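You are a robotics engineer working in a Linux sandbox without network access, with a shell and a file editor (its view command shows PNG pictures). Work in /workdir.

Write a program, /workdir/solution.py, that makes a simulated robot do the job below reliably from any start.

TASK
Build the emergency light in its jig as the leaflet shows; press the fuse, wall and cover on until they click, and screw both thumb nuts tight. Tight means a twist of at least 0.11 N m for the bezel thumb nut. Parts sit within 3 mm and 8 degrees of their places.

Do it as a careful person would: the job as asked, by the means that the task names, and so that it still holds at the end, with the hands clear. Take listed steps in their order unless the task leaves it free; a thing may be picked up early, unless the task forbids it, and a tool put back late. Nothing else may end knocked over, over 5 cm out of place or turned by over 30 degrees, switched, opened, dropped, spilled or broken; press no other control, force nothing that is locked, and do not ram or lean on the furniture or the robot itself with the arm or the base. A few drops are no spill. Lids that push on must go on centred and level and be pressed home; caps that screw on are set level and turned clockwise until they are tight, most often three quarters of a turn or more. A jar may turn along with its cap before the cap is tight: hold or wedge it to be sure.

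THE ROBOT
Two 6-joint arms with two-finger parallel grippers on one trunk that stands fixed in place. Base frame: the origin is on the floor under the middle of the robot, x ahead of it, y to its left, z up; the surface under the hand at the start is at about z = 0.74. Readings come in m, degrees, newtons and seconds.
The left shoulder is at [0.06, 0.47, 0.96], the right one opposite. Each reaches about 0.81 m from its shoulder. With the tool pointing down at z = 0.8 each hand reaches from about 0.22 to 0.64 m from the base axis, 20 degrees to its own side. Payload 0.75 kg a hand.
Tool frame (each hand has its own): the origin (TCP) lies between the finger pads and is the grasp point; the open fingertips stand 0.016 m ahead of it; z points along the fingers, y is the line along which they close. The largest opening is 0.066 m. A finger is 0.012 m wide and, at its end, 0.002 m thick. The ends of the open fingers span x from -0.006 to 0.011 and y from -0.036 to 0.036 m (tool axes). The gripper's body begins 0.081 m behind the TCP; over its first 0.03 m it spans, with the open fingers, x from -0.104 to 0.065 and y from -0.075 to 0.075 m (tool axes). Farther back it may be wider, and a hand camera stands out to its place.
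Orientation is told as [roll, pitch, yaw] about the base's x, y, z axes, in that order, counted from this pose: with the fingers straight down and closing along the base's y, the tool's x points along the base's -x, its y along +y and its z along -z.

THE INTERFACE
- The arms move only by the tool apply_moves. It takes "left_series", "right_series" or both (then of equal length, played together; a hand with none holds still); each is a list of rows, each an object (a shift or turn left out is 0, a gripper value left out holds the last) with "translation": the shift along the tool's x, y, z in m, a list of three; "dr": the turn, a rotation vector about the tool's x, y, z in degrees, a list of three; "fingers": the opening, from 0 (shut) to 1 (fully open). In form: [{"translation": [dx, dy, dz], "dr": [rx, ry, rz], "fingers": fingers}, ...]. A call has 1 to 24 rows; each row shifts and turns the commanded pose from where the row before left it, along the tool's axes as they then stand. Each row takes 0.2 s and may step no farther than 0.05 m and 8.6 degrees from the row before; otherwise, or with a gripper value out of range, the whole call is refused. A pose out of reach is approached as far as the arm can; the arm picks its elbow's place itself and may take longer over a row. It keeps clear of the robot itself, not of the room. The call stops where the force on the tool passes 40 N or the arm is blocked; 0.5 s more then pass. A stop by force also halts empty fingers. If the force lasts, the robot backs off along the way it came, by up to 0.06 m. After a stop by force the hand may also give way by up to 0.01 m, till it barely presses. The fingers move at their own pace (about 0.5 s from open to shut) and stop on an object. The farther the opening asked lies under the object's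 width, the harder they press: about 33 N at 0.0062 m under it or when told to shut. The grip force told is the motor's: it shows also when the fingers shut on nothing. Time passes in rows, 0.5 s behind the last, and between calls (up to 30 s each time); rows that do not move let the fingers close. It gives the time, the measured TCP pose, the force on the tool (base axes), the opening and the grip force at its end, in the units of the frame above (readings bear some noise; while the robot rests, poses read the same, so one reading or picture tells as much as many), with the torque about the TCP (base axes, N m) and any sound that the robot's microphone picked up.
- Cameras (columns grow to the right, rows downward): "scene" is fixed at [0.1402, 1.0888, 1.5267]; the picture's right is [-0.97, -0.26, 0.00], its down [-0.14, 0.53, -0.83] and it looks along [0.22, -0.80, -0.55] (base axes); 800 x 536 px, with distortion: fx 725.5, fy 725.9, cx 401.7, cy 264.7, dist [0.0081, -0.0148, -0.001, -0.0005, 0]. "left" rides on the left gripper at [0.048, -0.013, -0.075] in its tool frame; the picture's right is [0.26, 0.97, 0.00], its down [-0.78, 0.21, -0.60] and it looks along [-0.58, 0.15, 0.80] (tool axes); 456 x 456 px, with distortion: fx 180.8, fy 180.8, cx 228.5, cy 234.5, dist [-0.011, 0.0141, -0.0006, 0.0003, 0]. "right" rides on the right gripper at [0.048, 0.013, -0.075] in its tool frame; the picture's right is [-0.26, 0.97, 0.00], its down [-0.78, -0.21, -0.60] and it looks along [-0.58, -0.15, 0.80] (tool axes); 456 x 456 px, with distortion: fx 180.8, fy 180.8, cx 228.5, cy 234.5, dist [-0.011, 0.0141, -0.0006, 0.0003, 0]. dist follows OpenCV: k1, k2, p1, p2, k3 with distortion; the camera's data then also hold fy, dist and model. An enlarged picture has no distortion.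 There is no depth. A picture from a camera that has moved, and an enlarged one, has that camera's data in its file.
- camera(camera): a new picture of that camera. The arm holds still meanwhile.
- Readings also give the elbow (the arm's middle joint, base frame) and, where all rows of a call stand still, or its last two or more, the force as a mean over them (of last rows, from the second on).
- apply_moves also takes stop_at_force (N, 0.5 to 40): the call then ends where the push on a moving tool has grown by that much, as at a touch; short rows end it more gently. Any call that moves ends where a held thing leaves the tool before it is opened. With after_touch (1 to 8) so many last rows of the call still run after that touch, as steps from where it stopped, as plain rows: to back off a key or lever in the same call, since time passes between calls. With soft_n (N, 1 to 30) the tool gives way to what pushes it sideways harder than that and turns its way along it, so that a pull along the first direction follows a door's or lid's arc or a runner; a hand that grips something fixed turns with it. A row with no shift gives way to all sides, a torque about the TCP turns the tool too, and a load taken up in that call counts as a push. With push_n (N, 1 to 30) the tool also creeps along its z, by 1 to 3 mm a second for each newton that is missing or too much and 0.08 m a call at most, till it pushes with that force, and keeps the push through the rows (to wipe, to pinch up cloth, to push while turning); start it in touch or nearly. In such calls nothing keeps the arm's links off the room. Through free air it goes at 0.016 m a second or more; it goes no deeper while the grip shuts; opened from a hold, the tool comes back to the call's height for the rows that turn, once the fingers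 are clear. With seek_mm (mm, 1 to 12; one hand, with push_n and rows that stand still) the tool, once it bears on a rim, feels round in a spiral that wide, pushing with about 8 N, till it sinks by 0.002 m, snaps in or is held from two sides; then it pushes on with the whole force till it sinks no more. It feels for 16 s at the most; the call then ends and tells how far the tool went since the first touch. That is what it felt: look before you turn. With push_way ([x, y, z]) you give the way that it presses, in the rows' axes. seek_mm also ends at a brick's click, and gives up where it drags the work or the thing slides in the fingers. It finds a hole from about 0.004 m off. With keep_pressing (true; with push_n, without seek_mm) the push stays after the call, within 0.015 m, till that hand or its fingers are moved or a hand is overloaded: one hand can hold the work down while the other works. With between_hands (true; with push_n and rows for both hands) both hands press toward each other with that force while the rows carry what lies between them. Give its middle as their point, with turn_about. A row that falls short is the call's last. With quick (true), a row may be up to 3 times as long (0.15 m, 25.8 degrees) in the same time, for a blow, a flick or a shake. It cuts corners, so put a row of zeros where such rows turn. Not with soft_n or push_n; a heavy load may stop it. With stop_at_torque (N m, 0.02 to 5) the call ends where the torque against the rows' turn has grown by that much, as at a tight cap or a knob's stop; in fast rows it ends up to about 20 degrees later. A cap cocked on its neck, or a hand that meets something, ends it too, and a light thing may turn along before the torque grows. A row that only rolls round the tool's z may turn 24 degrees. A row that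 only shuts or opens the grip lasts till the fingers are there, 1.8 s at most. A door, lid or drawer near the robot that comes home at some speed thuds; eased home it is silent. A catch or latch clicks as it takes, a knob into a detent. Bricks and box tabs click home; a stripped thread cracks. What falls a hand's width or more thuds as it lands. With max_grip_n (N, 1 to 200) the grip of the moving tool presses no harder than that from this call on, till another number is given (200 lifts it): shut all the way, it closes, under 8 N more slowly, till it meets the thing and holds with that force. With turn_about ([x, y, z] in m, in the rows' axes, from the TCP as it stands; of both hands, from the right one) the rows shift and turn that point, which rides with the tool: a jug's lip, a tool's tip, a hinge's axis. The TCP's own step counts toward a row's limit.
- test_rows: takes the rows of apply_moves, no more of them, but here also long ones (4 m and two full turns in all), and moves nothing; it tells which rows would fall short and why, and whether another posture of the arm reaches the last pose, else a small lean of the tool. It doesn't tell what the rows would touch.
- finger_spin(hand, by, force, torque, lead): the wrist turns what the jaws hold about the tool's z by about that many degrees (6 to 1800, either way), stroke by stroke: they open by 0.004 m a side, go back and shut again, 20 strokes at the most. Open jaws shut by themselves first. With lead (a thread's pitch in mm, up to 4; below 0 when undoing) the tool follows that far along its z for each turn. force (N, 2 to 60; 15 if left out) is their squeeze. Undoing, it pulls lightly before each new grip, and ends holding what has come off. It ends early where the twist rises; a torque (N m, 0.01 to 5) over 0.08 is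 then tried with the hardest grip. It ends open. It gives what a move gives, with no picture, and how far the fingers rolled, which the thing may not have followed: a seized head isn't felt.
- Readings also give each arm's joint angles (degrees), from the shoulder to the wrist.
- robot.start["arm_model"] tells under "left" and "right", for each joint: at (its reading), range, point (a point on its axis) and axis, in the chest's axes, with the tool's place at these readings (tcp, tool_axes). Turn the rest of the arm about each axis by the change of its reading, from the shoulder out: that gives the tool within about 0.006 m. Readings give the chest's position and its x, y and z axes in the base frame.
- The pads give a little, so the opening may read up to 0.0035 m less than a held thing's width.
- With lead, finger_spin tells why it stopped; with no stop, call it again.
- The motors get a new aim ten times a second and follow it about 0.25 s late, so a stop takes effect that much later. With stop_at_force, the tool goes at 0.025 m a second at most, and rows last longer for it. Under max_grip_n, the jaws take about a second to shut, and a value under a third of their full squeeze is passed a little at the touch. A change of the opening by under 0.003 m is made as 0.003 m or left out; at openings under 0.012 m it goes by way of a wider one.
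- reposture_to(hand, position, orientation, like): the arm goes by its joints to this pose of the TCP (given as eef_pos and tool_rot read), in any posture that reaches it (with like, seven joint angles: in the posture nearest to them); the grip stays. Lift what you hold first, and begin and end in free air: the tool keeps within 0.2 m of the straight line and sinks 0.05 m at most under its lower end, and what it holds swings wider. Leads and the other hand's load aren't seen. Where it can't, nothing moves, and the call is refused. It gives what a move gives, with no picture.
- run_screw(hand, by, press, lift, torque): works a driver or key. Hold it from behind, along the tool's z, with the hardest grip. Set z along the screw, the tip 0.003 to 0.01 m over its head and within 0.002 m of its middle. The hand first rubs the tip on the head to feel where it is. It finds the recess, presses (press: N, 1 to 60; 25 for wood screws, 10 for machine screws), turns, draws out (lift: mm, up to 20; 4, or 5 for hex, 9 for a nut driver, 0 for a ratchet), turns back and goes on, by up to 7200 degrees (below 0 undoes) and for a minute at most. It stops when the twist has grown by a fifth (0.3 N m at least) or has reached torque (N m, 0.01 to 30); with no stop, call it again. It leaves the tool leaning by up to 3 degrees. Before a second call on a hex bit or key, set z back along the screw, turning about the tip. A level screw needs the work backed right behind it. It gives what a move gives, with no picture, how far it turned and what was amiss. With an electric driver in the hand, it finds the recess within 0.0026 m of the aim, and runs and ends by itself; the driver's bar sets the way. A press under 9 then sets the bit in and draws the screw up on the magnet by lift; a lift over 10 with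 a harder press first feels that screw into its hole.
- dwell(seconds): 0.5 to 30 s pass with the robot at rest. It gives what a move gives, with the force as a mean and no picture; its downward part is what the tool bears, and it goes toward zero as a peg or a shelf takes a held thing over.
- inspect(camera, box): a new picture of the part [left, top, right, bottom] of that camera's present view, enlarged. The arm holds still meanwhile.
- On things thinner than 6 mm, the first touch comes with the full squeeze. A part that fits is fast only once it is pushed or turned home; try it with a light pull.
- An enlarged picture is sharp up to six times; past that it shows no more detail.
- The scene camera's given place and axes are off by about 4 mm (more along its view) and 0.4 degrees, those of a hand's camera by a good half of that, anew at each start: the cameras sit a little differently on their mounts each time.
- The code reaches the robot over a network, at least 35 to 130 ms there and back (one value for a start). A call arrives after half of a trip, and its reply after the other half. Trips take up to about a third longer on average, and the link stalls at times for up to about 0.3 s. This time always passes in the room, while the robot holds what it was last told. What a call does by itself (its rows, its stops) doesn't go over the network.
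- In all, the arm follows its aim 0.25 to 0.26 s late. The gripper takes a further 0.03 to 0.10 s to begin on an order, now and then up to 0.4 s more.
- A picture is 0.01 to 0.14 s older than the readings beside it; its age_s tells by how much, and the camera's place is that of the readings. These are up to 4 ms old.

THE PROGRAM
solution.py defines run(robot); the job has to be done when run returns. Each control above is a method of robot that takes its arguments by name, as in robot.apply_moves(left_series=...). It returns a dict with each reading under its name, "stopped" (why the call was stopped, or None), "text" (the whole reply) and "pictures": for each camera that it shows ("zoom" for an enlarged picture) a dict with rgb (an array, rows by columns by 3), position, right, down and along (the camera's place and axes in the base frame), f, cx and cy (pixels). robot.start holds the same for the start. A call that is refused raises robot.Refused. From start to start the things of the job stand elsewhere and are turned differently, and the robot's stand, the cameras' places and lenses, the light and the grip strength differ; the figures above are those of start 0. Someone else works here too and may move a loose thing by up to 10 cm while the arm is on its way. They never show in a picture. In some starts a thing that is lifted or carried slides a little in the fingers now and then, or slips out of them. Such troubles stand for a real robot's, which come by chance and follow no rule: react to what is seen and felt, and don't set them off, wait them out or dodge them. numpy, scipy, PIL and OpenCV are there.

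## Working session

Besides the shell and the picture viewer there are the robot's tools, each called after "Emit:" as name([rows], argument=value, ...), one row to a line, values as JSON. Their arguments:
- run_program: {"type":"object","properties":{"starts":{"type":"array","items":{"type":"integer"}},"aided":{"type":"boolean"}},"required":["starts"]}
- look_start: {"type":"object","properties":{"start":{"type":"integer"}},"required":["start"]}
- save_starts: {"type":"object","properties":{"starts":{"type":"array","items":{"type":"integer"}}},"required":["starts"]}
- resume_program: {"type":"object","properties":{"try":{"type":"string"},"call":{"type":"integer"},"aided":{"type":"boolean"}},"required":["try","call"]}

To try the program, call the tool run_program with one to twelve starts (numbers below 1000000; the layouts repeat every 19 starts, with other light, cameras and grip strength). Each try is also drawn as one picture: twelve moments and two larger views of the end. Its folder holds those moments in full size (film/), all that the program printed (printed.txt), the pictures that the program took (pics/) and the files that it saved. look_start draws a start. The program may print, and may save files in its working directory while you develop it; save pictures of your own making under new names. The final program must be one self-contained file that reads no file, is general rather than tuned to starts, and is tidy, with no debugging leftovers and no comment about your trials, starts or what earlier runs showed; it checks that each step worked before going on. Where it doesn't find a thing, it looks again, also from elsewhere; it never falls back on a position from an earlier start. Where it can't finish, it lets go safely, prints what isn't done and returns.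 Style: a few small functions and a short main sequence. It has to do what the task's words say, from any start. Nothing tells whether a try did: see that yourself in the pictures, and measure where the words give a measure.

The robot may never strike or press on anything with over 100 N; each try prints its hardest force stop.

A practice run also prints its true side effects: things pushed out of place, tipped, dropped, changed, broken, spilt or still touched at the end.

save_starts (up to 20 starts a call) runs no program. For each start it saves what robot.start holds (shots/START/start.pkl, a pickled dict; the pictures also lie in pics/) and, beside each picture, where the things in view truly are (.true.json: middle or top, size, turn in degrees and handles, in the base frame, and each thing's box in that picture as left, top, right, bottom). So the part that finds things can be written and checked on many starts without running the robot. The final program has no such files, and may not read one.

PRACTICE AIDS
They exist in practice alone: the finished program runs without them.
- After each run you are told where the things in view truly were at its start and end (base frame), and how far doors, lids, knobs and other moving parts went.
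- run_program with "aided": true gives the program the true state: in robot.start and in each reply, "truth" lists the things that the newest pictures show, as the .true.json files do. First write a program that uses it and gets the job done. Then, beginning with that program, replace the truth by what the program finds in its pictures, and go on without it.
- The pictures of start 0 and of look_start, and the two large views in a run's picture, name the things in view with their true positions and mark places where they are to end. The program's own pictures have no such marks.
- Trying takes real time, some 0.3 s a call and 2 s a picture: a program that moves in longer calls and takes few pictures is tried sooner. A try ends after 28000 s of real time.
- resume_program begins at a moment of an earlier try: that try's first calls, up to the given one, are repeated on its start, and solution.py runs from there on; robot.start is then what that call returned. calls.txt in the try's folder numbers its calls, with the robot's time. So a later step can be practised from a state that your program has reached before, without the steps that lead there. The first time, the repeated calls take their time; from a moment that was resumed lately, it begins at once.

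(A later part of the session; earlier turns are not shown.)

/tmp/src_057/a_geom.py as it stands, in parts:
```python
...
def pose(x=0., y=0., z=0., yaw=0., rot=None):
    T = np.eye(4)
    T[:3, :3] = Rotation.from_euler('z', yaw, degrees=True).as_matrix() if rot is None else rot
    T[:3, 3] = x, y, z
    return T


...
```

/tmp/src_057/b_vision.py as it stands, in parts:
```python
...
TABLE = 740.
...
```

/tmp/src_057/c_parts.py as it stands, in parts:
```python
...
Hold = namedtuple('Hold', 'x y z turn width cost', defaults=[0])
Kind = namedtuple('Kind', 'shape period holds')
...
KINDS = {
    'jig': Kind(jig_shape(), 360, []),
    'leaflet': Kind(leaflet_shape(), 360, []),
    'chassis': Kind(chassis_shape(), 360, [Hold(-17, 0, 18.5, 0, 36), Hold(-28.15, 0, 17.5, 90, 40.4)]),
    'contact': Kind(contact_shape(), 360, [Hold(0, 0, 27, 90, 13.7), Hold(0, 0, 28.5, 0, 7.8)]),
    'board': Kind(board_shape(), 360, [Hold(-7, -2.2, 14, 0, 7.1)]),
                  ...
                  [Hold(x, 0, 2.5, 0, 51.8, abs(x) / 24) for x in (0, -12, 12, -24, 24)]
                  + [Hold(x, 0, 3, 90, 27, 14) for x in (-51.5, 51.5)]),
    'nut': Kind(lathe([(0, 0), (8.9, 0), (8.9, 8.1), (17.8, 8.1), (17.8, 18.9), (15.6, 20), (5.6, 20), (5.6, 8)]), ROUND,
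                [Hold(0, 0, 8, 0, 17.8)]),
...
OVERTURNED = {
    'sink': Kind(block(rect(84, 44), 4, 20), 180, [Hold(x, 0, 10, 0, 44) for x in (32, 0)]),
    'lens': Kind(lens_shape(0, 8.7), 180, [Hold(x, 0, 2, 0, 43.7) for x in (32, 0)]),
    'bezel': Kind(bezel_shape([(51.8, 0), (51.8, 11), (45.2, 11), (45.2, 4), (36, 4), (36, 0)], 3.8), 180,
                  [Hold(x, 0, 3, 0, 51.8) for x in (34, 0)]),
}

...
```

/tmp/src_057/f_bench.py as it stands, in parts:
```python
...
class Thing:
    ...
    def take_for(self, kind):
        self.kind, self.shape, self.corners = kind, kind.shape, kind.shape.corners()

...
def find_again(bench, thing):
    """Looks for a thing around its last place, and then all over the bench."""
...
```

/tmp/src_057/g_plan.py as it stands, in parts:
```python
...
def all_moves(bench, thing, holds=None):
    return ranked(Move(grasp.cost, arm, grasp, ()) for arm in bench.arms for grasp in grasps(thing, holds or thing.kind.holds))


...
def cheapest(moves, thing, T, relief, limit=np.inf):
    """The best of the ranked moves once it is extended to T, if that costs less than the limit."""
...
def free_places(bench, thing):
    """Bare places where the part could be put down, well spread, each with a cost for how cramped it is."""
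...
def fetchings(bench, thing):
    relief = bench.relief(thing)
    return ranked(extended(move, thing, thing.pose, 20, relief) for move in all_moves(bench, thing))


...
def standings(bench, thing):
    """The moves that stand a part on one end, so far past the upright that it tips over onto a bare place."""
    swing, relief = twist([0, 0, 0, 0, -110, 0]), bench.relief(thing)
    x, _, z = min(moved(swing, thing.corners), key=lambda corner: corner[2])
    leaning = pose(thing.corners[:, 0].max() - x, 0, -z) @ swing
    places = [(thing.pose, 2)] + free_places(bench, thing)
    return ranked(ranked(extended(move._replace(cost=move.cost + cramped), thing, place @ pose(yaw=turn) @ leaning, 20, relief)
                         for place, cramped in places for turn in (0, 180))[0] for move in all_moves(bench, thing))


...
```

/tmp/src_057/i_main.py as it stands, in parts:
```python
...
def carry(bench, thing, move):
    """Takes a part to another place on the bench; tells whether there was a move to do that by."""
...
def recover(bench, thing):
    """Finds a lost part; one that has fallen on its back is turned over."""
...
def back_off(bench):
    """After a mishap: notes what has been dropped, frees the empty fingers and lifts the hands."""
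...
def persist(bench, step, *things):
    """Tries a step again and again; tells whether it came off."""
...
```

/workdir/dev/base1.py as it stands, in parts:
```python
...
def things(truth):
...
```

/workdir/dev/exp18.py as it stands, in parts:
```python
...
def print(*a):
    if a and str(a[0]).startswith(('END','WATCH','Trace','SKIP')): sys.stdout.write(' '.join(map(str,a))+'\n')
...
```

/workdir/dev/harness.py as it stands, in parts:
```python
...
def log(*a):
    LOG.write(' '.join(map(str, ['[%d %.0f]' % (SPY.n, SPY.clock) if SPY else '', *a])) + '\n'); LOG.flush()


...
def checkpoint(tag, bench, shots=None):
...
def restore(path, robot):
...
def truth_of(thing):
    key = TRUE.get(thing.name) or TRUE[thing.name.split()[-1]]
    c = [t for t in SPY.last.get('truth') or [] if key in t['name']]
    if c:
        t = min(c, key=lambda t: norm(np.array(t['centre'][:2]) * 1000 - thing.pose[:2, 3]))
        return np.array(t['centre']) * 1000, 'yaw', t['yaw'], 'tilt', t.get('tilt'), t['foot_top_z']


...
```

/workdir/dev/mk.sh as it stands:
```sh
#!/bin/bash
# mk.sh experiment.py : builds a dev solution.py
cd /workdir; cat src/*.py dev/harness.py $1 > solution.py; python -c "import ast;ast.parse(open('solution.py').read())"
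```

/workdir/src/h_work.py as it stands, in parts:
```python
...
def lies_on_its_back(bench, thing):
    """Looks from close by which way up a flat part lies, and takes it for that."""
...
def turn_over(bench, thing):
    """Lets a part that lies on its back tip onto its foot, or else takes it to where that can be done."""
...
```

View /tmp/w/m.png

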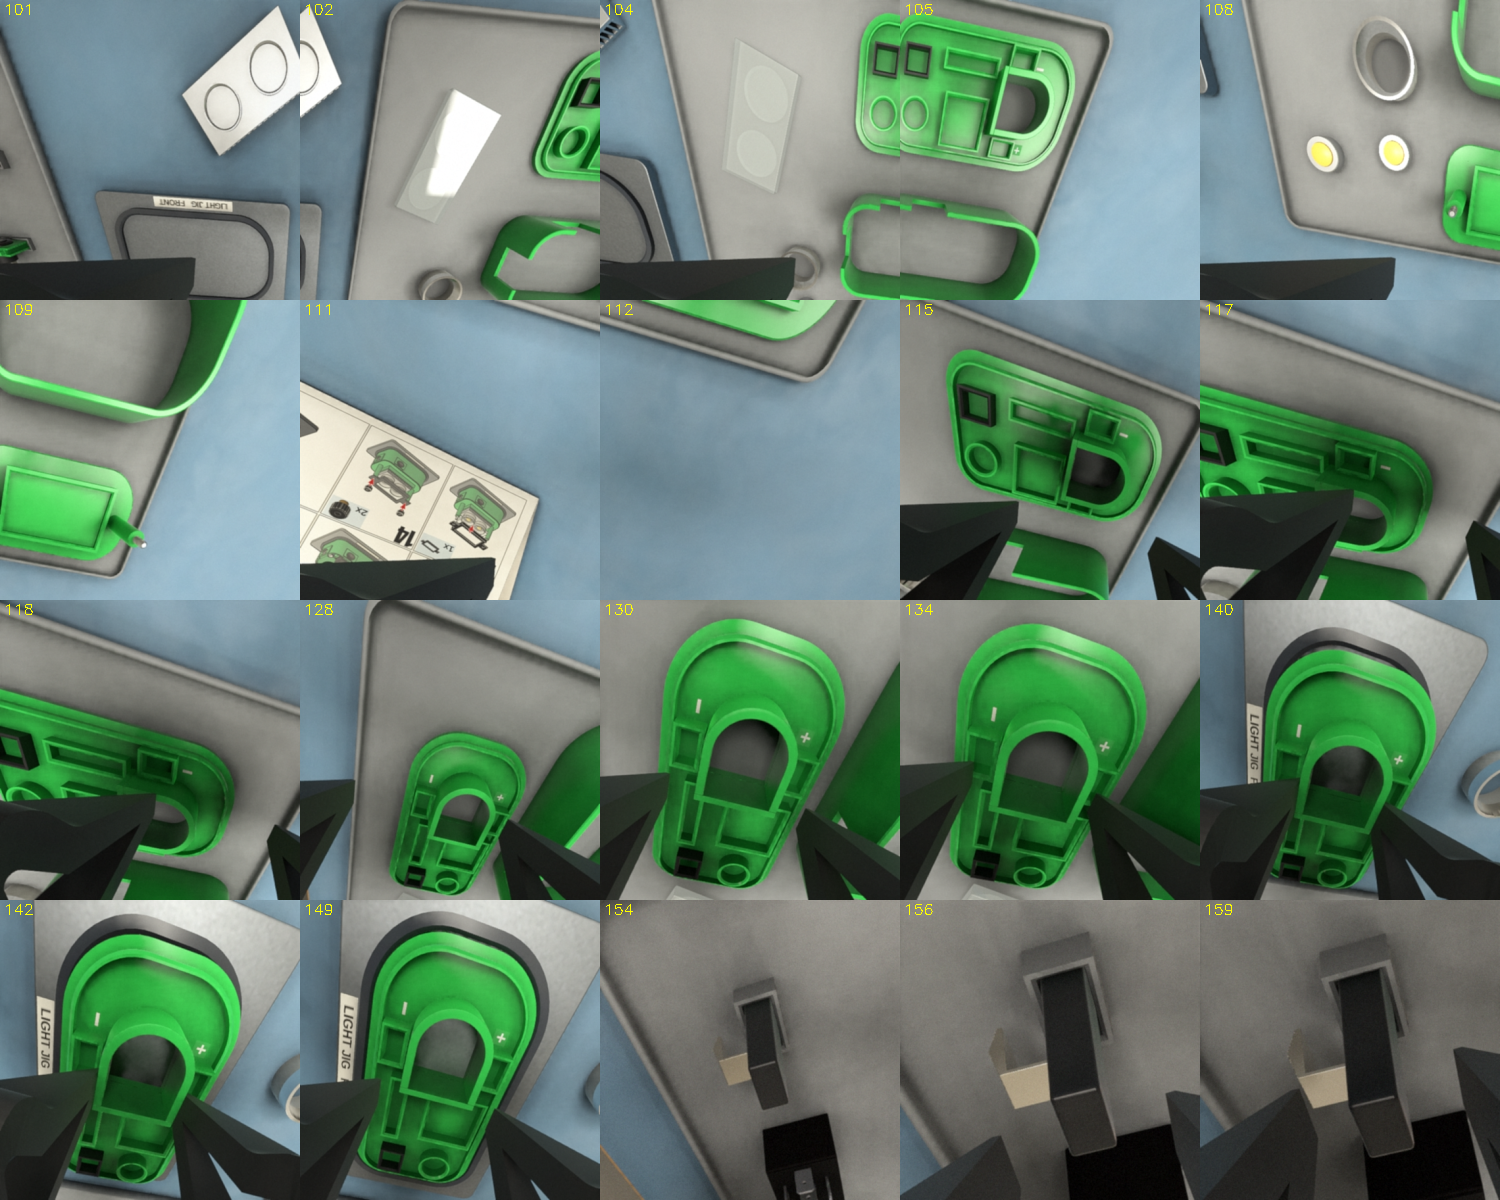

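```bash
cd /workdir && python - <<'EOF'
import re
p='src/c_parts.py'; s=open(p).read()
s=s.replace("""                  + [Hold(x, 0, 3, 90, 27, 14) for x in (-51.5, 51.5)]),
""","""                  + [Hold(x, 0, 3, 90, 27, 14) for x in (-51.5, 51.5)] + [Hold(x, 21.95, 4, 0, 7.9, 40) for x in (0, -26, 26)]),
""")
s=s.replace("""                  [Hold(x, 0, 3, 0, 51.8) for x in (34, 0)]),
""","""                  [Hold(x, 0, 3, 0, 51.8) for x in (34, 0)] + [Hold(x, 24.25, 5.5, 0, 3.3, 14) for x in (0, -26, 26)]),
""")
open(p,'w').write(s)
p='src/g_plan.py'; s=open(p).read()
s=s.replace("""    places = [(thing.pose, 2)] + free_places(bench, thing)
""","""    places = [(thing.pose, 2)] + free_places(bench, thing)
    across = [move for move in all_moves(bench, thing) if move.grasp.width > 40]
""").replace("for place, cramped in places for turn in (0, 180))[0] for move in all_moves(bench, thing))","for place, cramped in places for turn in (0, 180))[0] for move in across)")
open(p,'w').write(s)
EOF
diff -r src /tmp/src_057; grep -h "CHECKPOINT after fit the lens\|gripped wall\|PLAN bezel" runs/048_start71/log.txt; grep -h "PLAN bezel" runs/04[78]*/log.txt | awk '{print $7}' | sort -n | tr '\n' ' '
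cat > dev/exp32.py <<'EOF'
LIMIT=560
def by_the_side(bench, thing, place):
    relief = bench.relief(thing)
    move = cheapest([m for m in fetchings(bench, thing) if m.grasp.width < 10], thing, place, relief)
    log('SIDE', move.cost, move.arm and move.arm.side)
    carry(bench, thing, move)
def flip_on_purpose(bench, thing):
    for _ in range(3):
        thing.take_for(Kind(KINDS[thing.name].shape, 180, [h._replace(z=4) for h in OVERTURNED[thing.name].holds[:2]]))
        turn_over(bench, thing)
        if thing.move.ends[1][2,2]<.5: break
        find_again(bench,thing)
    thing.fallen = True
def dev_run(robot):
    bench,_,_=restore('/workdir/runs/048_start71/ck_after_fit_the_lens.pkl',robot)
    thing=bench.things['bezel']
    try:
        by_the_side(bench, thing, min(free_places(bench, thing), key=lambda p: p[1]+abs(p[0][1,3])/100)[0])
        log('SIDE DONE',truth_of(thing))
    except Mishap as m:
        print('mishap',m); back_off(bench); recover(bench, thing)
    if not persist(bench,flip_on_purpose,thing): return
    find_again(bench, thing)
    print('on back', lies_on_its_back(bench, thing))
    try:
        by_the_side(bench, thing, pose(520,-1,TABLE+2,-81))
    except Mishap as m:
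        print('mishap',m); back_off(bench)
    log('STRANDED',truth_of(thing))
    checkpoint('stranded',bench)
    thing.take_for(thing.sides[0]); thing.missing=True
    print('fitted', persist(bench,fit_part,thing))
    persist(bench,clear_away)
EOF
dev/mk.sh dev/exp32.py
```

```text
diff -r src/c_parts.py /tmp/src_057/c_parts.py
128c128
<                   + [Hold(x, 0, 3, 90, 27, 14) for x in (-51.5, 51.5)] + [Hold(x, 21.95, 4, 0, 7.9, 40) for x in (0, -26, 26)]),
---
>                   + [Hold(x, 0, 3, 90, 27, 14) for x in (-51.5, 51.5)]),
138c138
<                   [Hold(x, 0, 3, 0, 51.8) for x in (34, 0)] + [Hold(x, 24.25, 5.5, 0, 3.3, 14) for x in (0, -26, 26)]),
---
>                   [Hold(x, 0, 3, 0, 51.8) for x in (34, 0)]),
diff -r src/g_plan.py /tmp/src_057/g_plan.py
107d106
<     across = [move for move in all_moves(bench, thing) if move.grasp.width > 40]
109c108
<                          for place, cramped in places for turn in (0, 180))[0] for move in across)
---
>                          for place, cramped in places for turn in (0, 180))[0] for move in all_moves(bench, thing))
[259 414]   gripped wall gap 2.5 width 3.4 slip [ 0.23 -0.27  0.83  0.43  0.09 -0.31] 32.9
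[511 817] CHECKPOINT after fit the lens call 511
[511 817] PLAN bezel right cost 1.9 direct 1.9 lean 25 grasp [0.   0.   4.61] 180 to [424.5   19.99 868.01] -90 stretch [470, 553]
1.2 1.6 1.6 1.7 1.7 1.7 1.7 1.9 2.0 2.0 2.0 2.1 2.2 2.4 3.6 3.8 3.9 4.0 4.2 4.4 6.0 6.1 
```

Emit:
resume_program(try="048_start71", call=511, aided=true)

```text
start 71: the program ran to its end; ended at 1305 s after 322 calls; force stops 0; side effects: none; picture: runs/058_start71/film.png
truly, at the start (base frame, m): light chassis middle [0.296, 0.35, 0.759], turned -90.0 degrees; heat sink middle [0.294, 0.069, 0.75], turned 125.0 degrees; lamp lens middle [0.331, 0.206, 0.75], turned -16.0 degrees; reflector cup middle [0.44, 0.236, 0.756], turned -90.0 degrees; led module middle [0.49, 0.24, 0.752], turned -76.0 degrees; reflector cup middle [0.531, 0.051, 0.752], turned 54.0 degrees; led module middle [0.501, 0.185, 0.752], turned 77.0 degrees; lens bezel middle [0.501, -0.228, 0.75], turned -89.0 degrees; red battery contact middle [0.345, -0.147, 0.763], turned -89.0 degrees; black battery contact middle [0.277, -0.148, 0.763], turned -89.0 degrees; changeover relay middle [0.284, -0.205, 0.762], turned -89.0 degrees; charger board middle [0.348, -0.204, 0.757], turned -89.0 degrees; capacitor middle [0.285, -0.262, 0.757], turned -89.0 degrees; switch panel middle [0.428, -0.166, 0.761], turned -89.0 degrees; socket panel middle [0.426, -0.238, 0.761], turned -89.0 degrees; housing wall middle [0.404, 0.35, 0.772], turned -90.0 degrees
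truly, at the end (base frame, m): light chassis middle [0.424, 0.02, 0.767], turned -90.0 degrees; heat sink middle [0.424, 0.02, 0.836], turned 90.0 degrees; lamp lens middle [0.423, 0.02, 0.87], turned -90.0 degrees; reflector cup middle [0.423, -0.001, 0.854], turned -135.0 degrees; led module middle [0.424, -0.001, 0.85], turned -117.0 degrees; reflector cup middle [0.423, 0.04, 0.854], turned 70.0 degrees; led module middle [0.424, 0.04, 0.85], turned 46.0 degrees; lens bezel middle [0.423, 0.02, 0.875], turned -90.0 degrees; switch panel middle [0.393, -0.008, 0.797], turned -90.0 degrees; socket panel middle [0.424, -0.045, 0.797], turned 0.0 degrees; housing wall middle [0.424, 0.02, 0.786], turned -90.0 degrees; lamp cover middle [0.424, 0.02, 0.851], turned -90.0 degrees; bezel thumb nut middle [0.347, -0.269, 0.754], turned -89.0 degrees; bezel thumb nut middle [0.348, -0.319, 0.754], turned -89.0 degrees; housing parts tray middle [0.404, 0.288, 0.746], turned -90.0 degrees; electrical parts tray middle [0.389, -0.232, 0.746], turned -89.0 degrees
on back True
the bezel lies upside down
the fingers missed the bezel
the bezel lies upside down
the left arm stopped: stopped in row 3 (left hand): the held thing left the tool; the commanded pose is now the measured one
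the bezel has slipped out of the fingers
the bezel lies upside down
the bezel lies upside down
fitted True
END calls 833 clock 1304.5 real 401 cpu 50
```

```bash
cd /workdir && grep -v "fit#\|    at \|TEXT" runs/058_start71/log.txt | cut -c1-200 | head -120
```

```text
[518 827] SIDE 41.01480525044018 right
[518 827] CARRY bezel right 41.0 [ 502.05 -226.17] [322. -20.]
[522 834]    settle [-2.3   0.39 -1.28 -0.07  0.02  0.08] [-4.27 -0.14  0.03  0.16]
[523 835]    settle [ 0.3  -0.19 -0.    0.02 -0.18  0.01] [-0.01  0.04 -0.34  0.02]
[524 837]    down 25.9 [ 0.22  0.32  1.77 -0.03  0.04 -0.09]
[524 837]    settle [-0.22 -0.32 -1.33  0.02 -0.02  0.05] [-1.77  0.03 -0.04  0.09]
[525 838]    settle [ 0.07 -0.13 -0.21 -0.03 -0.02  0.05] [-0.28 -0.06 -0.04  0.09]
[527 839]   gripped bezel gap 6.8 width 7.9 slip [ 0.26 -0.04 -0.07  0.05  0.   -0.05] 33.1
[531 846]    held [0.9, 0.9, 0.9]
[532 848]    settle [ 1.1  -0.33 -0.34  0.32 -0.05 -0.05] [-0.86  0.23 -0.04 -0.03]
[537 853] SIDE DONE (array([322., -21., 746.]), 'yaw', -90.0, 'tilt', 0, [0.74, 0.752])
[554 884] PLAN bezel right cost 3.4 lean 35 grasp [34.    0.    6.87] 180 to [316.  28. 742.] -90 stretch [396, 429]
[554 884] TURN bezel right 3.4 lean 35 [316.  28. 742.] [ 53.26  38.75 101.03  62.45  22.74 -92.01]
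[558 891]    settle [ 0.43 -1.38 -0.7   0.    0.01 -0.03] [-2.34  0.    0.01 -0.06]
[559 892]    settle [ 0.31  0.4   0.23  0.13 -0.1   0.12] [ 0.76  0.24 -0.2   0.22]
[560 894]    down 66 [ 0.22 -1.32 -0.42 -0.49  0.02  0.06]
[560 894]    settle [-0.22  1.32  0.32  0.26 -0.01 -0.03] [ 0.42  0.49 -0.02 -0.06]
[561 894]    settle [-0.84  0.05 -0.14  0.05  0.02 -0.06] [-0.19  0.1   0.04 -0.11]
[563 896]   gripped bezel gap 50.8 width 51.8 slip [ 0.56  0.81  0.38  0.06 -0.07  0.12] 32.4
[567 900]    held [0.89, 0.89, 0.89]
[568 902]    settle [-0.08 -0.06 -0.44 -0.06  0.3   0.13] [-1.11 -0.04  0.21  0.1 ]
[579 918] CHECKPOINT again579 call 579
[579 918] locate bezel [(0.71, 0.36, 315.0, 29.0, 740.0), (0.18, 0.06, 337.0, 98.0, 742.0), (0.24, 0.06, 349.0, -58.0, 742.0)]
[586 927] PLAN bezel left cost 2.1 lean 30 grasp [34.   0.   6.5] 180 to [400.   184.14 807.12] 90 stretch [396, 356]
[586 927] TURN bezel left 2.1 lean 30 [400.   184.14 807.12] [  9.21  39.97 119.34  95.07  77.44  20.88]
[591 939]    settle [ 0.85 -1.25  0.19 -0.31 -0.25  0.04] [ 0.64 -0.58 -0.48  0.08]
[592 940]    settle [ 0.45  0.72  0.3  -0.05 -0.12  0.23] [ 1.01 -0.09 -0.24  0.43]
[593 941]    down 66 [ 1.67 -1.77  2.45 -0.32 -0.14  0.19]
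[593 941]    settle [-1.67  1.77 -1.84  0.17  0.07 -0.1 ] [-2.45  0.32  0.14 -0.19]
[594 942]    settle [-0.62  0.36  0.13 -0.16  0.06 -0.15] [ 0.17 -0.31  0.12 -0.29]
[596 944]   gripped bezel gap 50.8 width 51.8 slip [ 0.17 -0.58 -0.28  0.25 -0.18  0.29] 32.4
[601 955]    held [0.84, 0.84, 0.84]
[602 957]    settle [-1.8  -0.87 -0.82  0.24  0.47 -0.6 ] [-2.06  0.17  0.34 -0.43]
[603 958]    settle [-0.89  0.42 -0.12  0.14  0.12 -0.35] [-0.31  0.1   0.08 -0.25]
[613 970] CHECKPOINT again613 call 613
[613 970] locate bezel [(0.7, 0.55, 401.0, 238.0, 732.0), (0.16, 0.07, 368.0, 223.0, 742.0), (0.17, 0.05, 395.0, 316.0, 742.0)]
[615 975] SIDE 17.497599527929523 left
[615 975] CARRY bezel left 17.5 [400.68 237.17] [520.  -1.]
[619 979]    settle [-1.   -1.19 -0.7  -0.22  0.08 -0.09] [-2.32 -0.43  0.16 -0.17]
[620 980]    settle [-0.88 -0.49  0.18 -0.19  0.06 -0.07] [ 0.62 -0.36  0.11 -0.13]
[621 982]    down 23 [-0.68 -0.73  0.55 -0.04 -0.15 -0.34]
[621 982]    settle [ 0.68  0.73 -0.41  0.02  0.08  0.18] [-0.55  0.04  0.15  0.34]
[622 983]    settle [-0.05 -0.26 -0.27  0.07 -0.02 -0.19] [-0.37  0.14 -0.03 -0.36]
[624 984]   gripped bezel gap 1.8 width 3.3 slip [-0.1   0.03  0.64  0.14  0.07  0.35] 33.4
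[628 989]    held [0.74, 0.74, 0.72]
[629 991]    settle [-1.61  0.93 -1.45  0.53  0.47 -0.14] [-3.64  0.38  0.33 -0.1 ]
[634 997] STRANDED (array([522.,  -2., 746.]), 'yaw', -81.0, 'tilt', 180, [0.74, 0.752])
[634 997] CHECKPOINT stranded call 634
[641 1006] CHECKPOINT again641 call 641
[641 1006] locate bezel [(0.73, 0.54, 521.0, -3.0, 736.0), (0.24, 0.07, 498.0, 74.0, 742.0), (0.17, 0.05, 552.0, 8.0, 742.0)]
[660 1042] PLAN bezel left cost 17.5 lean 30 grasp [-26.    24.25   8.  ] 0 to [424. 256. 742.] -90 stretch [574, 398]
[660 1042] TURN bezel left 17.5 lean 30 [424. 256. 742.] [  12.1    33.49  109.23   47.87   41.17 -115.93]
[665 1051]    settle [ 0.96 -1.33  0.96 -0.38 -0.25  0.19] [ 3.21 -0.73 -0.49  0.37]
[666 1052]    settle [-2.16  1.91 -1.97 -0.1   0.33 -0.11] [-6.55 -0.19  0.63 -0.21]
[667 1053]    settle [ 1.09 -0.83  1.98 -0.5  -0.16 -0.14] [ 6.6  -0.95 -0.3  -0.27]
[668 1054]    down 23 [-1.58 -0.05 -0.02  0.09  0.4  -0.26]
[668 1054]    settle [ 1.58  0.05  0.02 -0.05 -0.21  0.13] [ 0.02 -0.09 -0.4   0.26]
[669 1055]    settle [ 1.61  0.19  1.58  0.05 -0.19 -0.03] [ 2.11  0.1  -0.37 -0.06]
[670 1056]    settle [-1.86  0.16 -4.29  0.26  0.22  0.13] [-5.72  0.49  0.41  0.25]
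[671 1057]    settle [ 0.09 -0.62  1.62  0.22 -0.21 -0.11] [ 2.16  0.42 -0.4  -0.21]
[673 1058]   gripped bezel gap 6.7 width 3.3 slip [-1.51 -0.51 -1.6  -0.2   0.31  0.44] 33.1
[673 1058] MISHAP the fingers missed the bezel
[683 1071] CHECKPOINT again683 call 683
[683 1071] locate bezel [(0.7, 0.53, 523.0, -3.0, 735.0), (0.19, 0.06, 499.0, 74.0, 742.0), (0.2, 0.05, 547.0, 89.0, 742.0)]
[702 1107] PLAN bezel left cost 17.8 lean 35 grasp [-26.    24.25   8.37] 0 to [424. 256. 742.] -90 stretch [567, 395]
[702 1107] TURN bezel left 17.8 lean 35 [424. 256. 742.] [   9.81   34.59  109.84   54.86   43.66 -123.92]
[707 1116]    settle [ 2.14 -0.72  1.39 -0.02 -0.28  0.16] [ 4.63 -0.05 -0.53  0.31]
[708 1117]    settle [-1.22  1.39 -1.03  0.13  0.03 -0.01] [-3.43  0.25  0.06 -0.02]
[709 1118]    settle [-0.62  2.03 -0.41  0.19  0.04  0.14] [-1.37  0.36  0.08  0.27]
[710 1119]    down 23 [-0.28  1.17 -0.31  0.07 -0.1   0.22]
[710 1119]    settle [ 0.28 -1.17  0.23 -0.04  0.05 -0.11] [ 0.31 -0.07  0.1  -0.22]
[711 1120]    settle [ 1.62 -0.31  2.06 -0.13 -0.06 -0.16] [ 2.74 -0.25 -0.11 -0.3 ]
[712 1122]    settle [ 0.31 -0.79  3.33  0.24 -0.25  0.02] [ 4.44  0.45 -0.48  0.04]
[713 1123]    settle [-1.64  0.98 -3.93  0.14  0.34  0.02] [-5.24  0.26  0.65  0.05]
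[715 1124]   gripped bezel gap 1.8 width 3.3 slip [ 3.99 -2.06  3.76  0.46  0.37 -0.29] 32.7
[716 1125] MISHAP the left arm stopped: stopped in row 3 (left hand): the held thing left the tool; the commanded pose is now the measured one
[716 1125] DROPPED bezel [525.45   0.45 769.92]
[726 1135] CHECKPOINT again726 call 726
[726 1135] locate bezel [(0.68, 0.59, 521.0, -1.0, 732.0), (0.17, 0.06, 486.0, 72.0, 742.0), (0.16, 0.06, 552.0, 12.0, 742.0)]
[746 1174] PLAN bezel left cost 17.6 lean 30 grasp [-26.    24.25   8.  ] 0 to [418. 250. 742.] -90 stretch [574, 393]
[746 1174] TURN bezel left 17.6 lean 30 [418. 250. 742.] [  13.14   32.97  110.37   48.75   40.29 -116.  ]
[751 1183]    settle [ 1.53 -1.2   0.86 -0.34 -0.23 -0.06] [ 2.86 -0.65 -0.44 -0.12]
[752 1184]    settle [-0.59  0.6  -0.79 -0.2   0.08 -0.09] [-2.63 -0.39  0.16 -0.17]
[753 1186]    down 23 [-2.58 -1.14 -1.3   0.03  0.13  0.02]
[753 1186]    settle [ 2.58  1.14  0.97 -0.02 -0.07 -0.01] [ 1.3  -0.03 -0.13 -0.02]
[754 1187]    settle [ 0.44 -0.8   1.86  0.25  0.03  0.22] [2.48 0.48 0.06 0.42]
[755 1188]    settle [-0.48 -0.18 -1.56  0.53 -0.1  -0.2 ] [-2.08  1.02 -0.2  -0.38]
[756 1189]    settle [ 0.28 -1.09  0.39  0.46  0.07  0.16] [0.53 0.87 0.13 0.31]
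[758 1190]   gripped bezel gap 2.0 width 3.3 slip [-1.43 -0.23  0.51 -0.14  0.85 -0.27] 32.9
[762 1195]    held [0.75, 0.75, 0.75]
[763 1197]    settle [ 1.64 -0.11 -0.28 -0.18 -0.33  0.2 ] [-0.7  -0.13 -0.23  0.15]
[773 1209] CHECKPOINT again773 call 773
[773 1209] locate bezel [(0.64, 0.57, 422.0, 248.0, 740.0), (0.2, 0.07, 389.0, 244.0, 742.0), (0.2, 0.05, 425.0, 331.0, 742.0)]
[782 1224] PLAN bezel left cost 4.5 lean 30 grasp [34.   0.   5.5] 180 to [423.44 200.93 806.95] 89 stretch [372, 373]
[782 1224] TURN bezel left 4.5 lean 30 [423.44 200.93 806.95] [  6.28  41.02 115.27  92.32  77.71  24.71]
[787 1234]    settle [-0.52 -0.38 -0.43 -0.13 -0.31 -0.17] [-1.43 -0.24 -0.59 -0.32]
[788 1235]    down 66 [ 0.73 -0.83  0.7   0.04 -0.06 -0.03]
[788 1235]    settle [-0.73  0.83 -0.53 -0.02  0.03  0.02] [-0.7  -0.04  0.06  0.03]
[789 1236]    settle [-0.25 -0.18  0.58 -0.23 -0.02  0.04] [ 0.77 -0.44 -0.05  0.08]
[791 1238]   gripped bezel gap 50.8 width 51.8 slip [-0.57 -0.62 -0.41 -0.14 -0.37  0.02] 33.4
[796 1248]    held [0.72, 0.72, 0.72]
[797 1250]    settle [-0.14 -0.22 -0.1  -0.05  0.15 -0.03] [-0.25 -0.03  0.11 -0.02]
[807 1263] CHECKPOINT again807 call 807
[807 1263] locate bezel [(0.7, 0.27, 420.0, 248.0, 743.0), (0.17, 0.05, 415.0, 321.0, 742.0), (0.16, 0.04, 388.0, 237.0, 742.0)]
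[809 1268] PLAN bezel left cost 1.2 lean 15 grasp [0.   0.   3.79] 0 to [424.5   19.99 868.01] -90 stretch [399, 553]
[813 1272]    settle [ 1.5  -1.02 -0.39 -0.06 -0.04 -0.23] [-1.29 -0.12 -0.07 -0.44]
[814 1274]    settle [ 2.56 -0.61  0.39 -0.22 -0.04 -0.03] [ 1.31 -0.43 -0.07 -0.06]
[815 1275]    settle [-0.67  0.56 -0.22 -0.09  0.53  0.03] [-0.74 -0.18  1.01  0.06]
[816 1276]    down 66 [-0.81  0.72 -0.21  0.24 -0.06  0.12]
[816 1276]    settle [ 0.81 -0.72  0.15 -0.13  0.03 -0.06] [ 0.21 -0.24  0.06 -0.12]
[817 1277]    settle [-0.78  0.33 -0.12  0.25  0.05  0.04] [-0.16  0.48  0.1   0.07]
[819 1279]   gripped bezel gap 50.8 width 51.8 slip [ 0.41 -1.06  0.16  0.06  0.46 -0.06] 32.7
[819 1279] CHECKPOINT held bezel call 819
[823 1284]    held [0.76, 0.76, 0.76]
[825 1287]    held [0.77, 0.77, 0.77]
[825 1287]    settle [ 0.64  0.82 -0.56  0.32 -0.11  0.03] [-1.52  0.28 -0.1   0.02]
[827 1295]   INSERT bezel 0.9254634537371658 attempt 0
[831 1299]    seated [(0.74, array([ 0.48, -0.6 ,  0.67,  0.21,  0.02, -0.03])), (0.75, array([ 0.44, -0.64,  0.85,  0.15,  0.06, -0.03])), (0.74, array([ 0.46, -0.68,  0.85, -0.01,  0.03, -0.04]))]
[831 1299]    truth (array([423.,  20., 875.]), 'yaw', -90.0, 'tilt', 0, [0.869, 0.881]) (array([424.,  20., 767.]), 'yaw', -90.0, 'tilt', 0, [0.752, 0.782])
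[831 1299] RESULT bezel [ 0.48 -0.6   0.67  0.21  0.02 -0.03] False
```

```bash
cd /workdir && sed -i 's/Hold(x, 24.25, 5.5, 0, 3.3, 14)/Hold(x, 23.5, 3.5, 0, 5.2, 14)/' src/c_parts.py && python - <<'EOF'
p='dev/exp32.py'; s=open(p).read()
a=s.index("    try:\n        by_the_side(bench, thing, min("); b=s.index("    if not persist(bench,flip_on_purpose")
open(p,'w').write(s[:a]+s[b:])
EOF
dev/mk.sh dev/exp32.py
```

```text
(no output)
```

Emit:
resume_program(try="048_start71", call=511, aided=true)

```text
start 71: the program ran to its end; ended at 975 s after 102 calls; force stops 0; side effects: none; picture: runs/059_start71/film.png
truly, at the start (base frame, m): light chassis middle [0.296, 0.35, 0.759], turned -90.0 degrees; heat sink middle [0.294, 0.069, 0.75], turned 125.0 degrees; lamp lens middle [0.331, 0.206, 0.75], turned -16.0 degrees; reflector cup middle [0.44, 0.236, 0.756], turned -90.0 degrees; led module middle [0.49, 0.24, 0.752], turned -76.0 degrees; reflector cup middle [0.531, 0.051, 0.752], turned 54.0 degrees; led module middle [0.501, 0.185, 0.752], turned 77.0 degrees; lens bezel middle [0.501, -0.228, 0.75], turned -89.0 degrees; red battery contact middle [0.345, -0.147, 0.763], turned -89.0 degrees; black battery contact middle [0.277, -0.148, 0.763], turned -89.0 degrees; changeover relay middle [0.284, -0.205, 0.762], turned -89.0 degrees; charger board middle [0.348, -0.204, 0.757], turned -89.0 degrees; capacitor middle [0.285, -0.262, 0.757], turned -89.0 degrees; switch panel middle [0.428, -0.166, 0.761], turned -89.0 degrees; socket panel middle [0.426, -0.238, 0.761], turned -89.0 degrees; housing wall middle [0.404, 0.35, 0.772], turned -90.0 degrees
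truly, at the end (base frame, m): light chassis middle [0.424, 0.02, 0.767], turned -90.0 degrees; heat sink middle [0.424, 0.02, 0.836], turned 90.0 degrees; lamp lens middle [0.424, 0.02, 0.87], turned -90.0 degrees; reflector cup middle [0.423, -0.001, 0.854], turned -135.0 degrees; led module middle [0.424, -0.001, 0.85], turned -117.0 degrees; reflector cup middle [0.423, 0.04, 0.854], turned 70.0 degrees; led module middle [0.424, 0.04, 0.85], turned 46.0 degrees; lens bezel middle [0.424, 0.021, 0.875], turned -90.0 degrees; switch panel middle [0.393, -0.008, 0.797], turned -90.0 degrees; socket panel middle [0.424, -0.045, 0.797], turned 0.0 degrees; housing wall middle [0.424, 0.02, 0.786], turned -90.0 degrees; lamp cover middle [0.424, 0.02, 0.851], turned -90.0 degrees; bezel thumb nut middle [0.348, -0.268, 0.754], turned -89.0 degrees; bezel thumb nut middle [0.348, -0.318, 0.754], turned -89.0 degrees; housing parts tray middle [0.404, 0.288, 0.746], turned -90.0 degrees; electrical parts tray middle [0.389, -0.231, 0.746], turned -89.0 degrees
on back True
the bezel lies upside down
fitted True
END calls 613 clock 975.1 real 162 cpu 19
```

```bash
cd /workdir && grep -v "fit#\|    at \|TEXT\|settle" runs/059_start71/log.txt | cut -c1-200 | head -60
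```

```text
[518 827] PLAN bezel right cost 4.5 lean 30 grasp [34.   0.   6.5] 180 to [ 501.24 -172.18  808.62] -89 stretch [457, 458]
[518 827] TURN bezel right 4.5 lean 30 [ 501.24 -172.18  808.62] [ 8.59 49.26 93.12 89.95 77.29 38.23]
[523 837]    down 66 [-0.82 -0.12  1.29  0.01  0.25 -0.18]
[525 839]   gripped bezel gap 50.8 width 51.8 slip [ 0.38 -0.94  1.28  0.19 -0.03 -0.31] 33.1
[530 849]    held [0.86, 0.86, 0.86]
[541 863] CHECKPOINT again541 call 541
[541 863] locate bezel [(0.73, 0.53, 505.0, -229.0, 731.0), (0.28, 0.08, 512.0, -146.0, 742.0), (0.35, 0.06, 515.0, -308.0, 742.0)]
[543 868] SIDE inf None
[543 868] STRANDED (array([ 502., -230.,  750.]), 'yaw', -90.0, 'tilt', 180, [0.744, 0.756])
[543 868] CHECKPOINT stranded call 543
[549 874] CHECKPOINT again549 call 549
[549 874] locate bezel [(0.69, 0.52, 503.0, -229.0, 735.0), (0.3, 0.1, 512.0, -309.0, 742.0), (0.33, 0.09, 512.0, -147.0, 742.0)]
[559 893] PLAN bezel right cost 4.4 lean 30 grasp [34.   0.   5.5] 180 to [ 503.27 -181.61  806.53] -89 stretch [458, 458]
[559 893] TURN bezel right 4.4 lean 30 [ 503.27 -181.61  806.53] [ 7.52 49.41 93.07 89.19 77.65 38.37]
[565 904]    down 66 [ 1.18 -0.15  4.07  0.03  0.   -0.05]
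[570 908]   gripped bezel gap 50.6 width 51.8 slip [1.98 1.61 3.84 0.22 0.19 0.21] 33.3
[575 918]    held [0.69, 0.68, 0.7]
[587 933] CHECKPOINT again587 call 587
[587 933] locate bezel [(0.8, 0.35, 501.0, -228.0, 743.0), (0.19, 0.09, 520.0, -154.0, 742.0), (0.14, 0.06, 508.0, -64.0, 742.0)]
[589 938] PLAN bezel right cost 1.9 lean 25 grasp [0.   0.   4.61] 0 to [424.5   19.99 868.01] 90 stretch [465, 553]
[594 944]    down 66 [ 0.55  0.18  1.73  0.   -0.27 -0.01]
[599 949]   gripped bezel gap 50.8 width 51.8 slip [0.93 1.14 1.74 0.01 0.17 0.27] 33.6
[599 949] CHECKPOINT held bezel call 599
[603 955]    held [0.58, 0.82, 0.83]
[605 957]    held [0.83, 0.83, 0.83]
[607 966]   INSERT bezel 0.8656807363564667 attempt 0
[611 969]    seated [(0.8, array([-1.09,  0.46,  0.78, -0.5 , -0.11,  0.04])), (0.81, array([-1.05,  0.42,  0.92, -0.67, -0.13,  0.03])), (0.81, array([-1.17,  0.45,  0.81, -0.67,  0.08,  0.06]))]
[611 969]    truth (array([424.,  21., 875.]), 'yaw', -90.0, 'tilt', 0, [0.869, 0.881]) (array([424.,  20., 767.]), 'yaw', -90.0, 'tilt', 0, [0.752, 0.782])
[611 969] RESULT bezel [-1.09  0.46  0.78 -0.5  -0.11  0.04] False
```

```bash
cd /workdir && python - <<'EOF'
p='dev/exp32.py'; s=open(p).read()
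s=s.replace("    if not persist(bench,flip_on_purpose","    by_the_side(bench, thing, pose(322,-20,TABLE+2,-90))\n    carry(bench, thing, cheapest(fetchings(bench, thing), thing, pose(400,185,TABLE+2,-90), bench.relief(thing)))\n    if not persist(bench,flip_on_purpose")
open(p,'w').write(s)
EOF
dev/mk.sh dev/exp32.py
```

```text
(no output)
```

Emit:
resume_program(try="048_start71", call=511, aided=true)

```text
start 71: the program ran to its end; ended at 876 s after 39 calls; force stops 0; side effects: none; picture: runs/060_start71/film.png
truly, at the start (base frame, m): light chassis middle [0.296, 0.35, 0.759], turned -90.0 degrees; heat sink middle [0.294, 0.069, 0.75], turned 125.0 degrees; lamp lens middle [0.331, 0.206, 0.75], turned -16.0 degrees; reflector cup middle [0.44, 0.236, 0.756], turned -90.0 degrees; led module middle [0.49, 0.24, 0.752], turned -76.0 degrees; reflector cup middle [0.531, 0.051, 0.752], turned 54.0 degrees; led module middle [0.501, 0.185, 0.752], turned 77.0 degrees; lens bezel middle [0.501, -0.228, 0.75], turned -89.0 degrees; red battery contact middle [0.345, -0.147, 0.763], turned -89.0 degrees; black battery contact middle [0.277, -0.148, 0.763], turned -89.0 degrees; changeover relay middle [0.284, -0.205, 0.762], turned -89.0 degrees; charger board middle [0.348, -0.204, 0.757], turned -89.0 degrees; capacitor middle [0.285, -0.262, 0.757], turned -89.0 degrees; switch panel middle [0.428, -0.166, 0.761], turned -89.0 degrees; socket panel middle [0.426, -0.238, 0.761], turned -89.0 degrees; housing wall middle [0.404, 0.35, 0.772], turned -90.0 degrees
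truly, at the end (base frame, m): light chassis middle [0.424, 0.02, 0.767], turned -90.0 degrees; heat sink middle [0.424, 0.02, 0.836], turned 90.0 degrees; lamp lens middle [0.423, 0.019, 0.87], turned -90.0 degrees; reflector cup middle [0.423, -0.001, 0.854], turned -135.0 degrees; led module middle [0.424, -0.001, 0.85], turned -117.0 degrees; reflector cup middle [0.423, 0.04, 0.854], turned 70.0 degrees; led module middle [0.424, 0.04, 0.85], turned 46.0 degrees; lens bezel middle [0.399, 0.187, 0.754], turned -91.0 degrees; switch panel middle [0.393, -0.008, 0.797], turned -90.0 degrees; socket panel middle [0.424, -0.045, 0.797], turned 0.0 degrees; housing wall middle [0.424, 0.02, 0.786], turned -90.0 degrees; lamp cover middle [0.424, 0.02, 0.851], turned -90.0 degrees; bezel thumb nut middle [0.347, -0.269, 0.754], turned -89.0 degrees; bezel thumb nut middle [0.348, -0.319, 0.754], turned -89.0 degrees; housing parts tray middle [0.404, 0.288, 0.746], turned -90.0 degrees; light jig middle [0.424, 0.02, 0.749], turned -90.0 degrees
Trace ^^^^^^^^^^^^^^^^^^^^^^^^^^^^^^^^^^^^^^^^
  File "solution.py", line 1726, in carry
    set_down(bench, move)
    ~~~~~~~~^^^^^^^^^^^^^
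  File "solution.py", line 1584, in set_down
    raise thing.lost('the {} did not stay where it was put')
<run_path>.Mishap: the bezel did not stay where it was put

END calls 550 clock 875.5 real 43 cpu 5
```

```bash
cd /workdir && grep -v "fit#\|    at \|TEXT\|settle\|CHECKP\|locate" runs/060_start71/log.txt | cut -c1-170 | head -60
```

```text
[511 0] SIDE 41.01480525044018 right
[511 0] CARRY bezel right 41.0 [ 502.05 -226.17] [322. -20.]
[517 829]    down 25.9 [-0.23 -0.04  0.18  0.11 -0.13 -0.09]
[519 830]   gripped bezel gap 6.8 width 7.9 slip [-0.32 -0.22 -0.11 -0.04  0.11 -0.06] 32.7
[523 837]    held [0.88, 0.88, 0.89]
[529 845] CARRY bezel left 15.6 [324.18 -17.8 ] [400. 185.]
[536 858]    down 45 [-0.58  0.3   1.19  0.02 -0.1  -0.05]
[538 859]   gripped bezel gap 25.7 width 27 slip [-0.16 -0.42  0.89  0.1   0.01  0.06] 33.0
[542 866]    held [0.84, 0.84, 0.84]
Traceback (most recent call last):
  File "solution.py", line 2011, in run
    dev_run(spy)
    ~~~~~~~^^^^^
  File "solution.py", line 2038, in dev_run
    carry(bench, thing, cheapest(fetchings(bench, thing), thing, pose(400,185,TABLE+2,-90), bench.relief(thing)))
    ~~~~~^^^^^^^^^^^^^^^^^^^^^^^^^^^^^^^^^^^^^^^^^^^^^^^^^^^^^^^^^^^^^^^^^^^^^^^^^^^^^^^^^^^^^^^^^^^^^^^^^^^^^^^^
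  File "solution.py", line 1726, in carry
    set_down(bench, move)
    ~~~~~~~~^^^^^^^^^^^^^
  File "solution.py", line 1584, in set_down
    raise thing.lost('the {} did not stay where it was put')
<run_path>.Mishap: the bezel did not stay where it was put
```

```bash
cd /workdir && python - <<'EOF'
p='dev/exp32.py'; s=open(p).read()
s=s.replace("    carry(bench, thing, cheapest(fetchings(bench, thing), thing, pose(400,185,TABLE+2,-90), bench.relief(thing)))\n","")
open(p,'w').write(s)
EOF
dev/mk.sh dev/exp32.py
```

```text
(no output)
```

Emit:
resume_program(try="048_start71", call=511, aided=true)

```text
start 71: the program ran to its end; ended at 1167 s after 231 calls; force stops 0; side effects: none; picture: runs/061_start71/film.png
truly, at the start (base frame, m): light chassis middle [0.296, 0.35, 0.759], turned -90.0 degrees; heat sink middle [0.294, 0.069, 0.75], turned 125.0 degrees; lamp lens middle [0.331, 0.206, 0.75], turned -16.0 degrees; reflector cup middle [0.44, 0.236, 0.756], turned -90.0 degrees; led module middle [0.49, 0.24, 0.752], turned -76.0 degrees; reflector cup middle [0.531, 0.051, 0.752], turned 54.0 degrees; led module middle [0.501, 0.185, 0.752], turned 77.0 degrees; lens bezel middle [0.501, -0.228, 0.75], turned -89.0 degrees; red battery contact middle [0.345, -0.147, 0.763], turned -89.0 degrees; black battery contact middle [0.277, -0.148, 0.763], turned -89.0 degrees; changeover relay middle [0.284, -0.205, 0.762], turned -89.0 degrees; charger board middle [0.348, -0.204, 0.757], turned -89.0 degrees; capacitor middle [0.285, -0.262, 0.757], turned -89.0 degrees; switch panel middle [0.428, -0.166, 0.761], turned -89.0 degrees; socket panel middle [0.426, -0.238, 0.761], turned -89.0 degrees; housing wall middle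 [0.404, 0.35, 0.772], turned -90.0 degrees
truly, at the end (base frame, m): light chassis middle [0.424, 0.02, 0.767], turned -90.0 degrees; heat sink middle [0.424, 0.02, 0.836], turned 90.0 degrees; lamp lens middle [0.424, 0.019, 0.87], turned -90.0 degrees; reflector cup middle [0.423, -0.001, 0.854], turned -135.0 degrees; led module middle [0.424, -0.001, 0.85], turned -117.0 degrees; reflector cup middle [0.423, 0.04, 0.854], turned 70.0 degrees; led module middle [0.424, 0.04, 0.85], turned 46.0 degrees; lens bezel middle [0.423, 0.02, 0.875], turned -90.0 degrees; switch panel middle [0.393, -0.008, 0.797], turned -90.0 degrees; socket panel middle [0.424, -0.045, 0.797], turned 0.0 degrees; housing wall middle [0.424, 0.02, 0.786], turned -90.0 degrees; lamp cover middle [0.424, 0.02, 0.851], turned -90.0 degrees; bezel thumb nut middle [0.347, -0.269, 0.754], turned -89.0 degrees; bezel thumb nut middle [0.348, -0.319, 0.754], turned -89.0 degrees; housing parts tray middle [0.404, 0.288, 0.746], turned -90.0 degrees; electrical parts tray middle [0.389, -0.232, 0.746], turned -89.0 degrees
on back True
the bezel lies upside down
the bezel lies upside down
fitted True
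END calls 742 clock 1166.5 real 263 cpu 33
```

```bash
cd /workdir && grep -v "fit#\|    at \|TEXT\|settle\|CHECKP\|locate" runs/061_start71/log.txt | cut -c1-170 | head -60
```

```text
[511 0] SIDE 41.01480525044018 right
[511 0] CARRY bezel right 41.0 [ 502.05 -226.17] [322. -20.]
[517 829]    down 25.9 [-1.26  0.02 -0.52  0.06  0.18  0.35]
[522 833]   gripped bezel gap 6.7 width 7.9 slip [0.55 0.26 2.51 0.18 0.27 0.55] 32.8
[526 840]    held [0.83, 0.82, 0.83]
[549 878] PLAN bezel right cost 3.7 lean 35 grasp [34.    0.    6.87] 180 to [316.  46. 742.] -90 stretch [398, 444]
[549 878] TURN bezel right 3.7 lean 35 [316.  46. 742.] [ 54.66  40.55  97.06  57.97  23.01 -86.  ]
[555 888]    down 66 [-0.16  0.18  1.44  0.19 -0.27  0.  ]
[557 890]   gripped bezel gap 50.8 width 51.8 slip [ 0.57 -0.    1.02 -0.04  0.17  0.19] 32.8
[561 894]    held [0.9, 0.9, 0.9]
[581 921] PLAN bezel left cost 2.2 lean 30 grasp [34.   0.   6.5] 180 to [428.64 306.93 807.12] -150 stretch [382, 337]
[581 921] TURN bezel left 2.2 lean 30 [428.64 306.93 807.12] [ 58.81  38.73 123.53 -88.08  80.16 -18.06]
[588 936]    down 66 [ 0.93 -0.28  1.28 -0.27 -0.18 -0.01]
[593 940]   gripped bezel gap 50.8 width 51.8 slip [-0.27  0.32 -0.7  -0.09 -0.25 -0.06] 33.0
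[597 949]    held [0.85, 0.85, 0.85]
[611 968] SIDE 18.146034275747798 left
[611 968] CARRY bezel left 18.1 [385.01 280.65] [520.  -1.]
[617 975]    down 23.2 [-0.75  0.35  0.73 -0.29 -0.1   0.28]
[619 976]   gripped bezel gap 2.0 width 5.2 slip [-0.46 -0.66  0.65 -0.27 -0.1   0.4 ] 33.3
[623 985]    held [0.67, 0.68, 0.65]
[629 993] STRANDED None
[655 1038] PLAN bezel left cost 20.7 lean 30 grasp [-26.   23.5   6. ] 0 to [424. 256. 742.] -90 stretch [575, 397]
[655 1038] TURN bezel left 20.7 lean 30 [424. 256. 742.] [  12.12   33.71  109.39   48.2    40.91 -116.34]
[663 1050]    down 23.2 [-4.6   0.13 -1.71  0.38  0.62 -0.06]
[668 1054]   gripped bezel gap 1.8 width 5.2 slip [ 1.96  0.03  2.38 -0.16 -0.    0.11] 32.6
[672 1059]    held [0.72, 0.72, 0.72]
[693 1089] PLAN bezel left cost 4.5 lean 30 grasp [34.   0.   5.5] 180 to [429.58 207.62 806.66] 89 stretch [378, 379]
[693 1089] TURN bezel left 4.5 lean 30 [429.58 207.62 806.66] [  5.13  41.56 113.69  90.72  78.23  25.75]
[699 1101]    down 66 [-0.56 -0.61 -0.03  0.07  0.13 -0.55]
[701 1102]   gripped bezel gap 50.8 width 51.8 slip [ 0.39  0.25 -0.21 -0.43 -0.06 -0.28] 33.6
[706 1113]    held [0.72, 0.72, 0.72]
[719 1131] PLAN bezel left cost 1.2 lean 15 grasp [0.   0.   3.79] 0 to [424.5   19.99 868.01] -90 stretch [403, 553]
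[725 1138]    down 66 [-0.04  0.49  1.26  0.18 -0.29  0.34]
[727 1140]   gripped bezel gap 50.8 width 51.8 slip [-0.01 -0.43  1.17  0.37 -0.16  0.27] 32.5
[731 1146]    held [0.76, 0.76, 0.76]
[733 1148]    held [0.76, 0.76, 0.76]
[736 1157]   INSERT bezel 0.8287103652431824 attempt 0
[740 1161]    seated [(0.75, array([ 0.44, -0.42,  0.64,  0.19, -0.03, -0.18])), (0.75, array([ 0.39, -0.44,  0.81,  0.13, -0.  , -0.18])), (0.75, array([ 0.41, -0.47,  0
[740 1161]    truth (array([423.,  20., 875.]), 'yaw', -90.0, 'tilt', 0, [0.869, 0.881]) (array([424.,  20., 767.]), 'yaw', -90.0, 'tilt', 0, [0.752, 0.782])
[740 1161] RESULT bezel [ 0.44 -0.42  0.64  0.19 -0.03 -0.18] False
```

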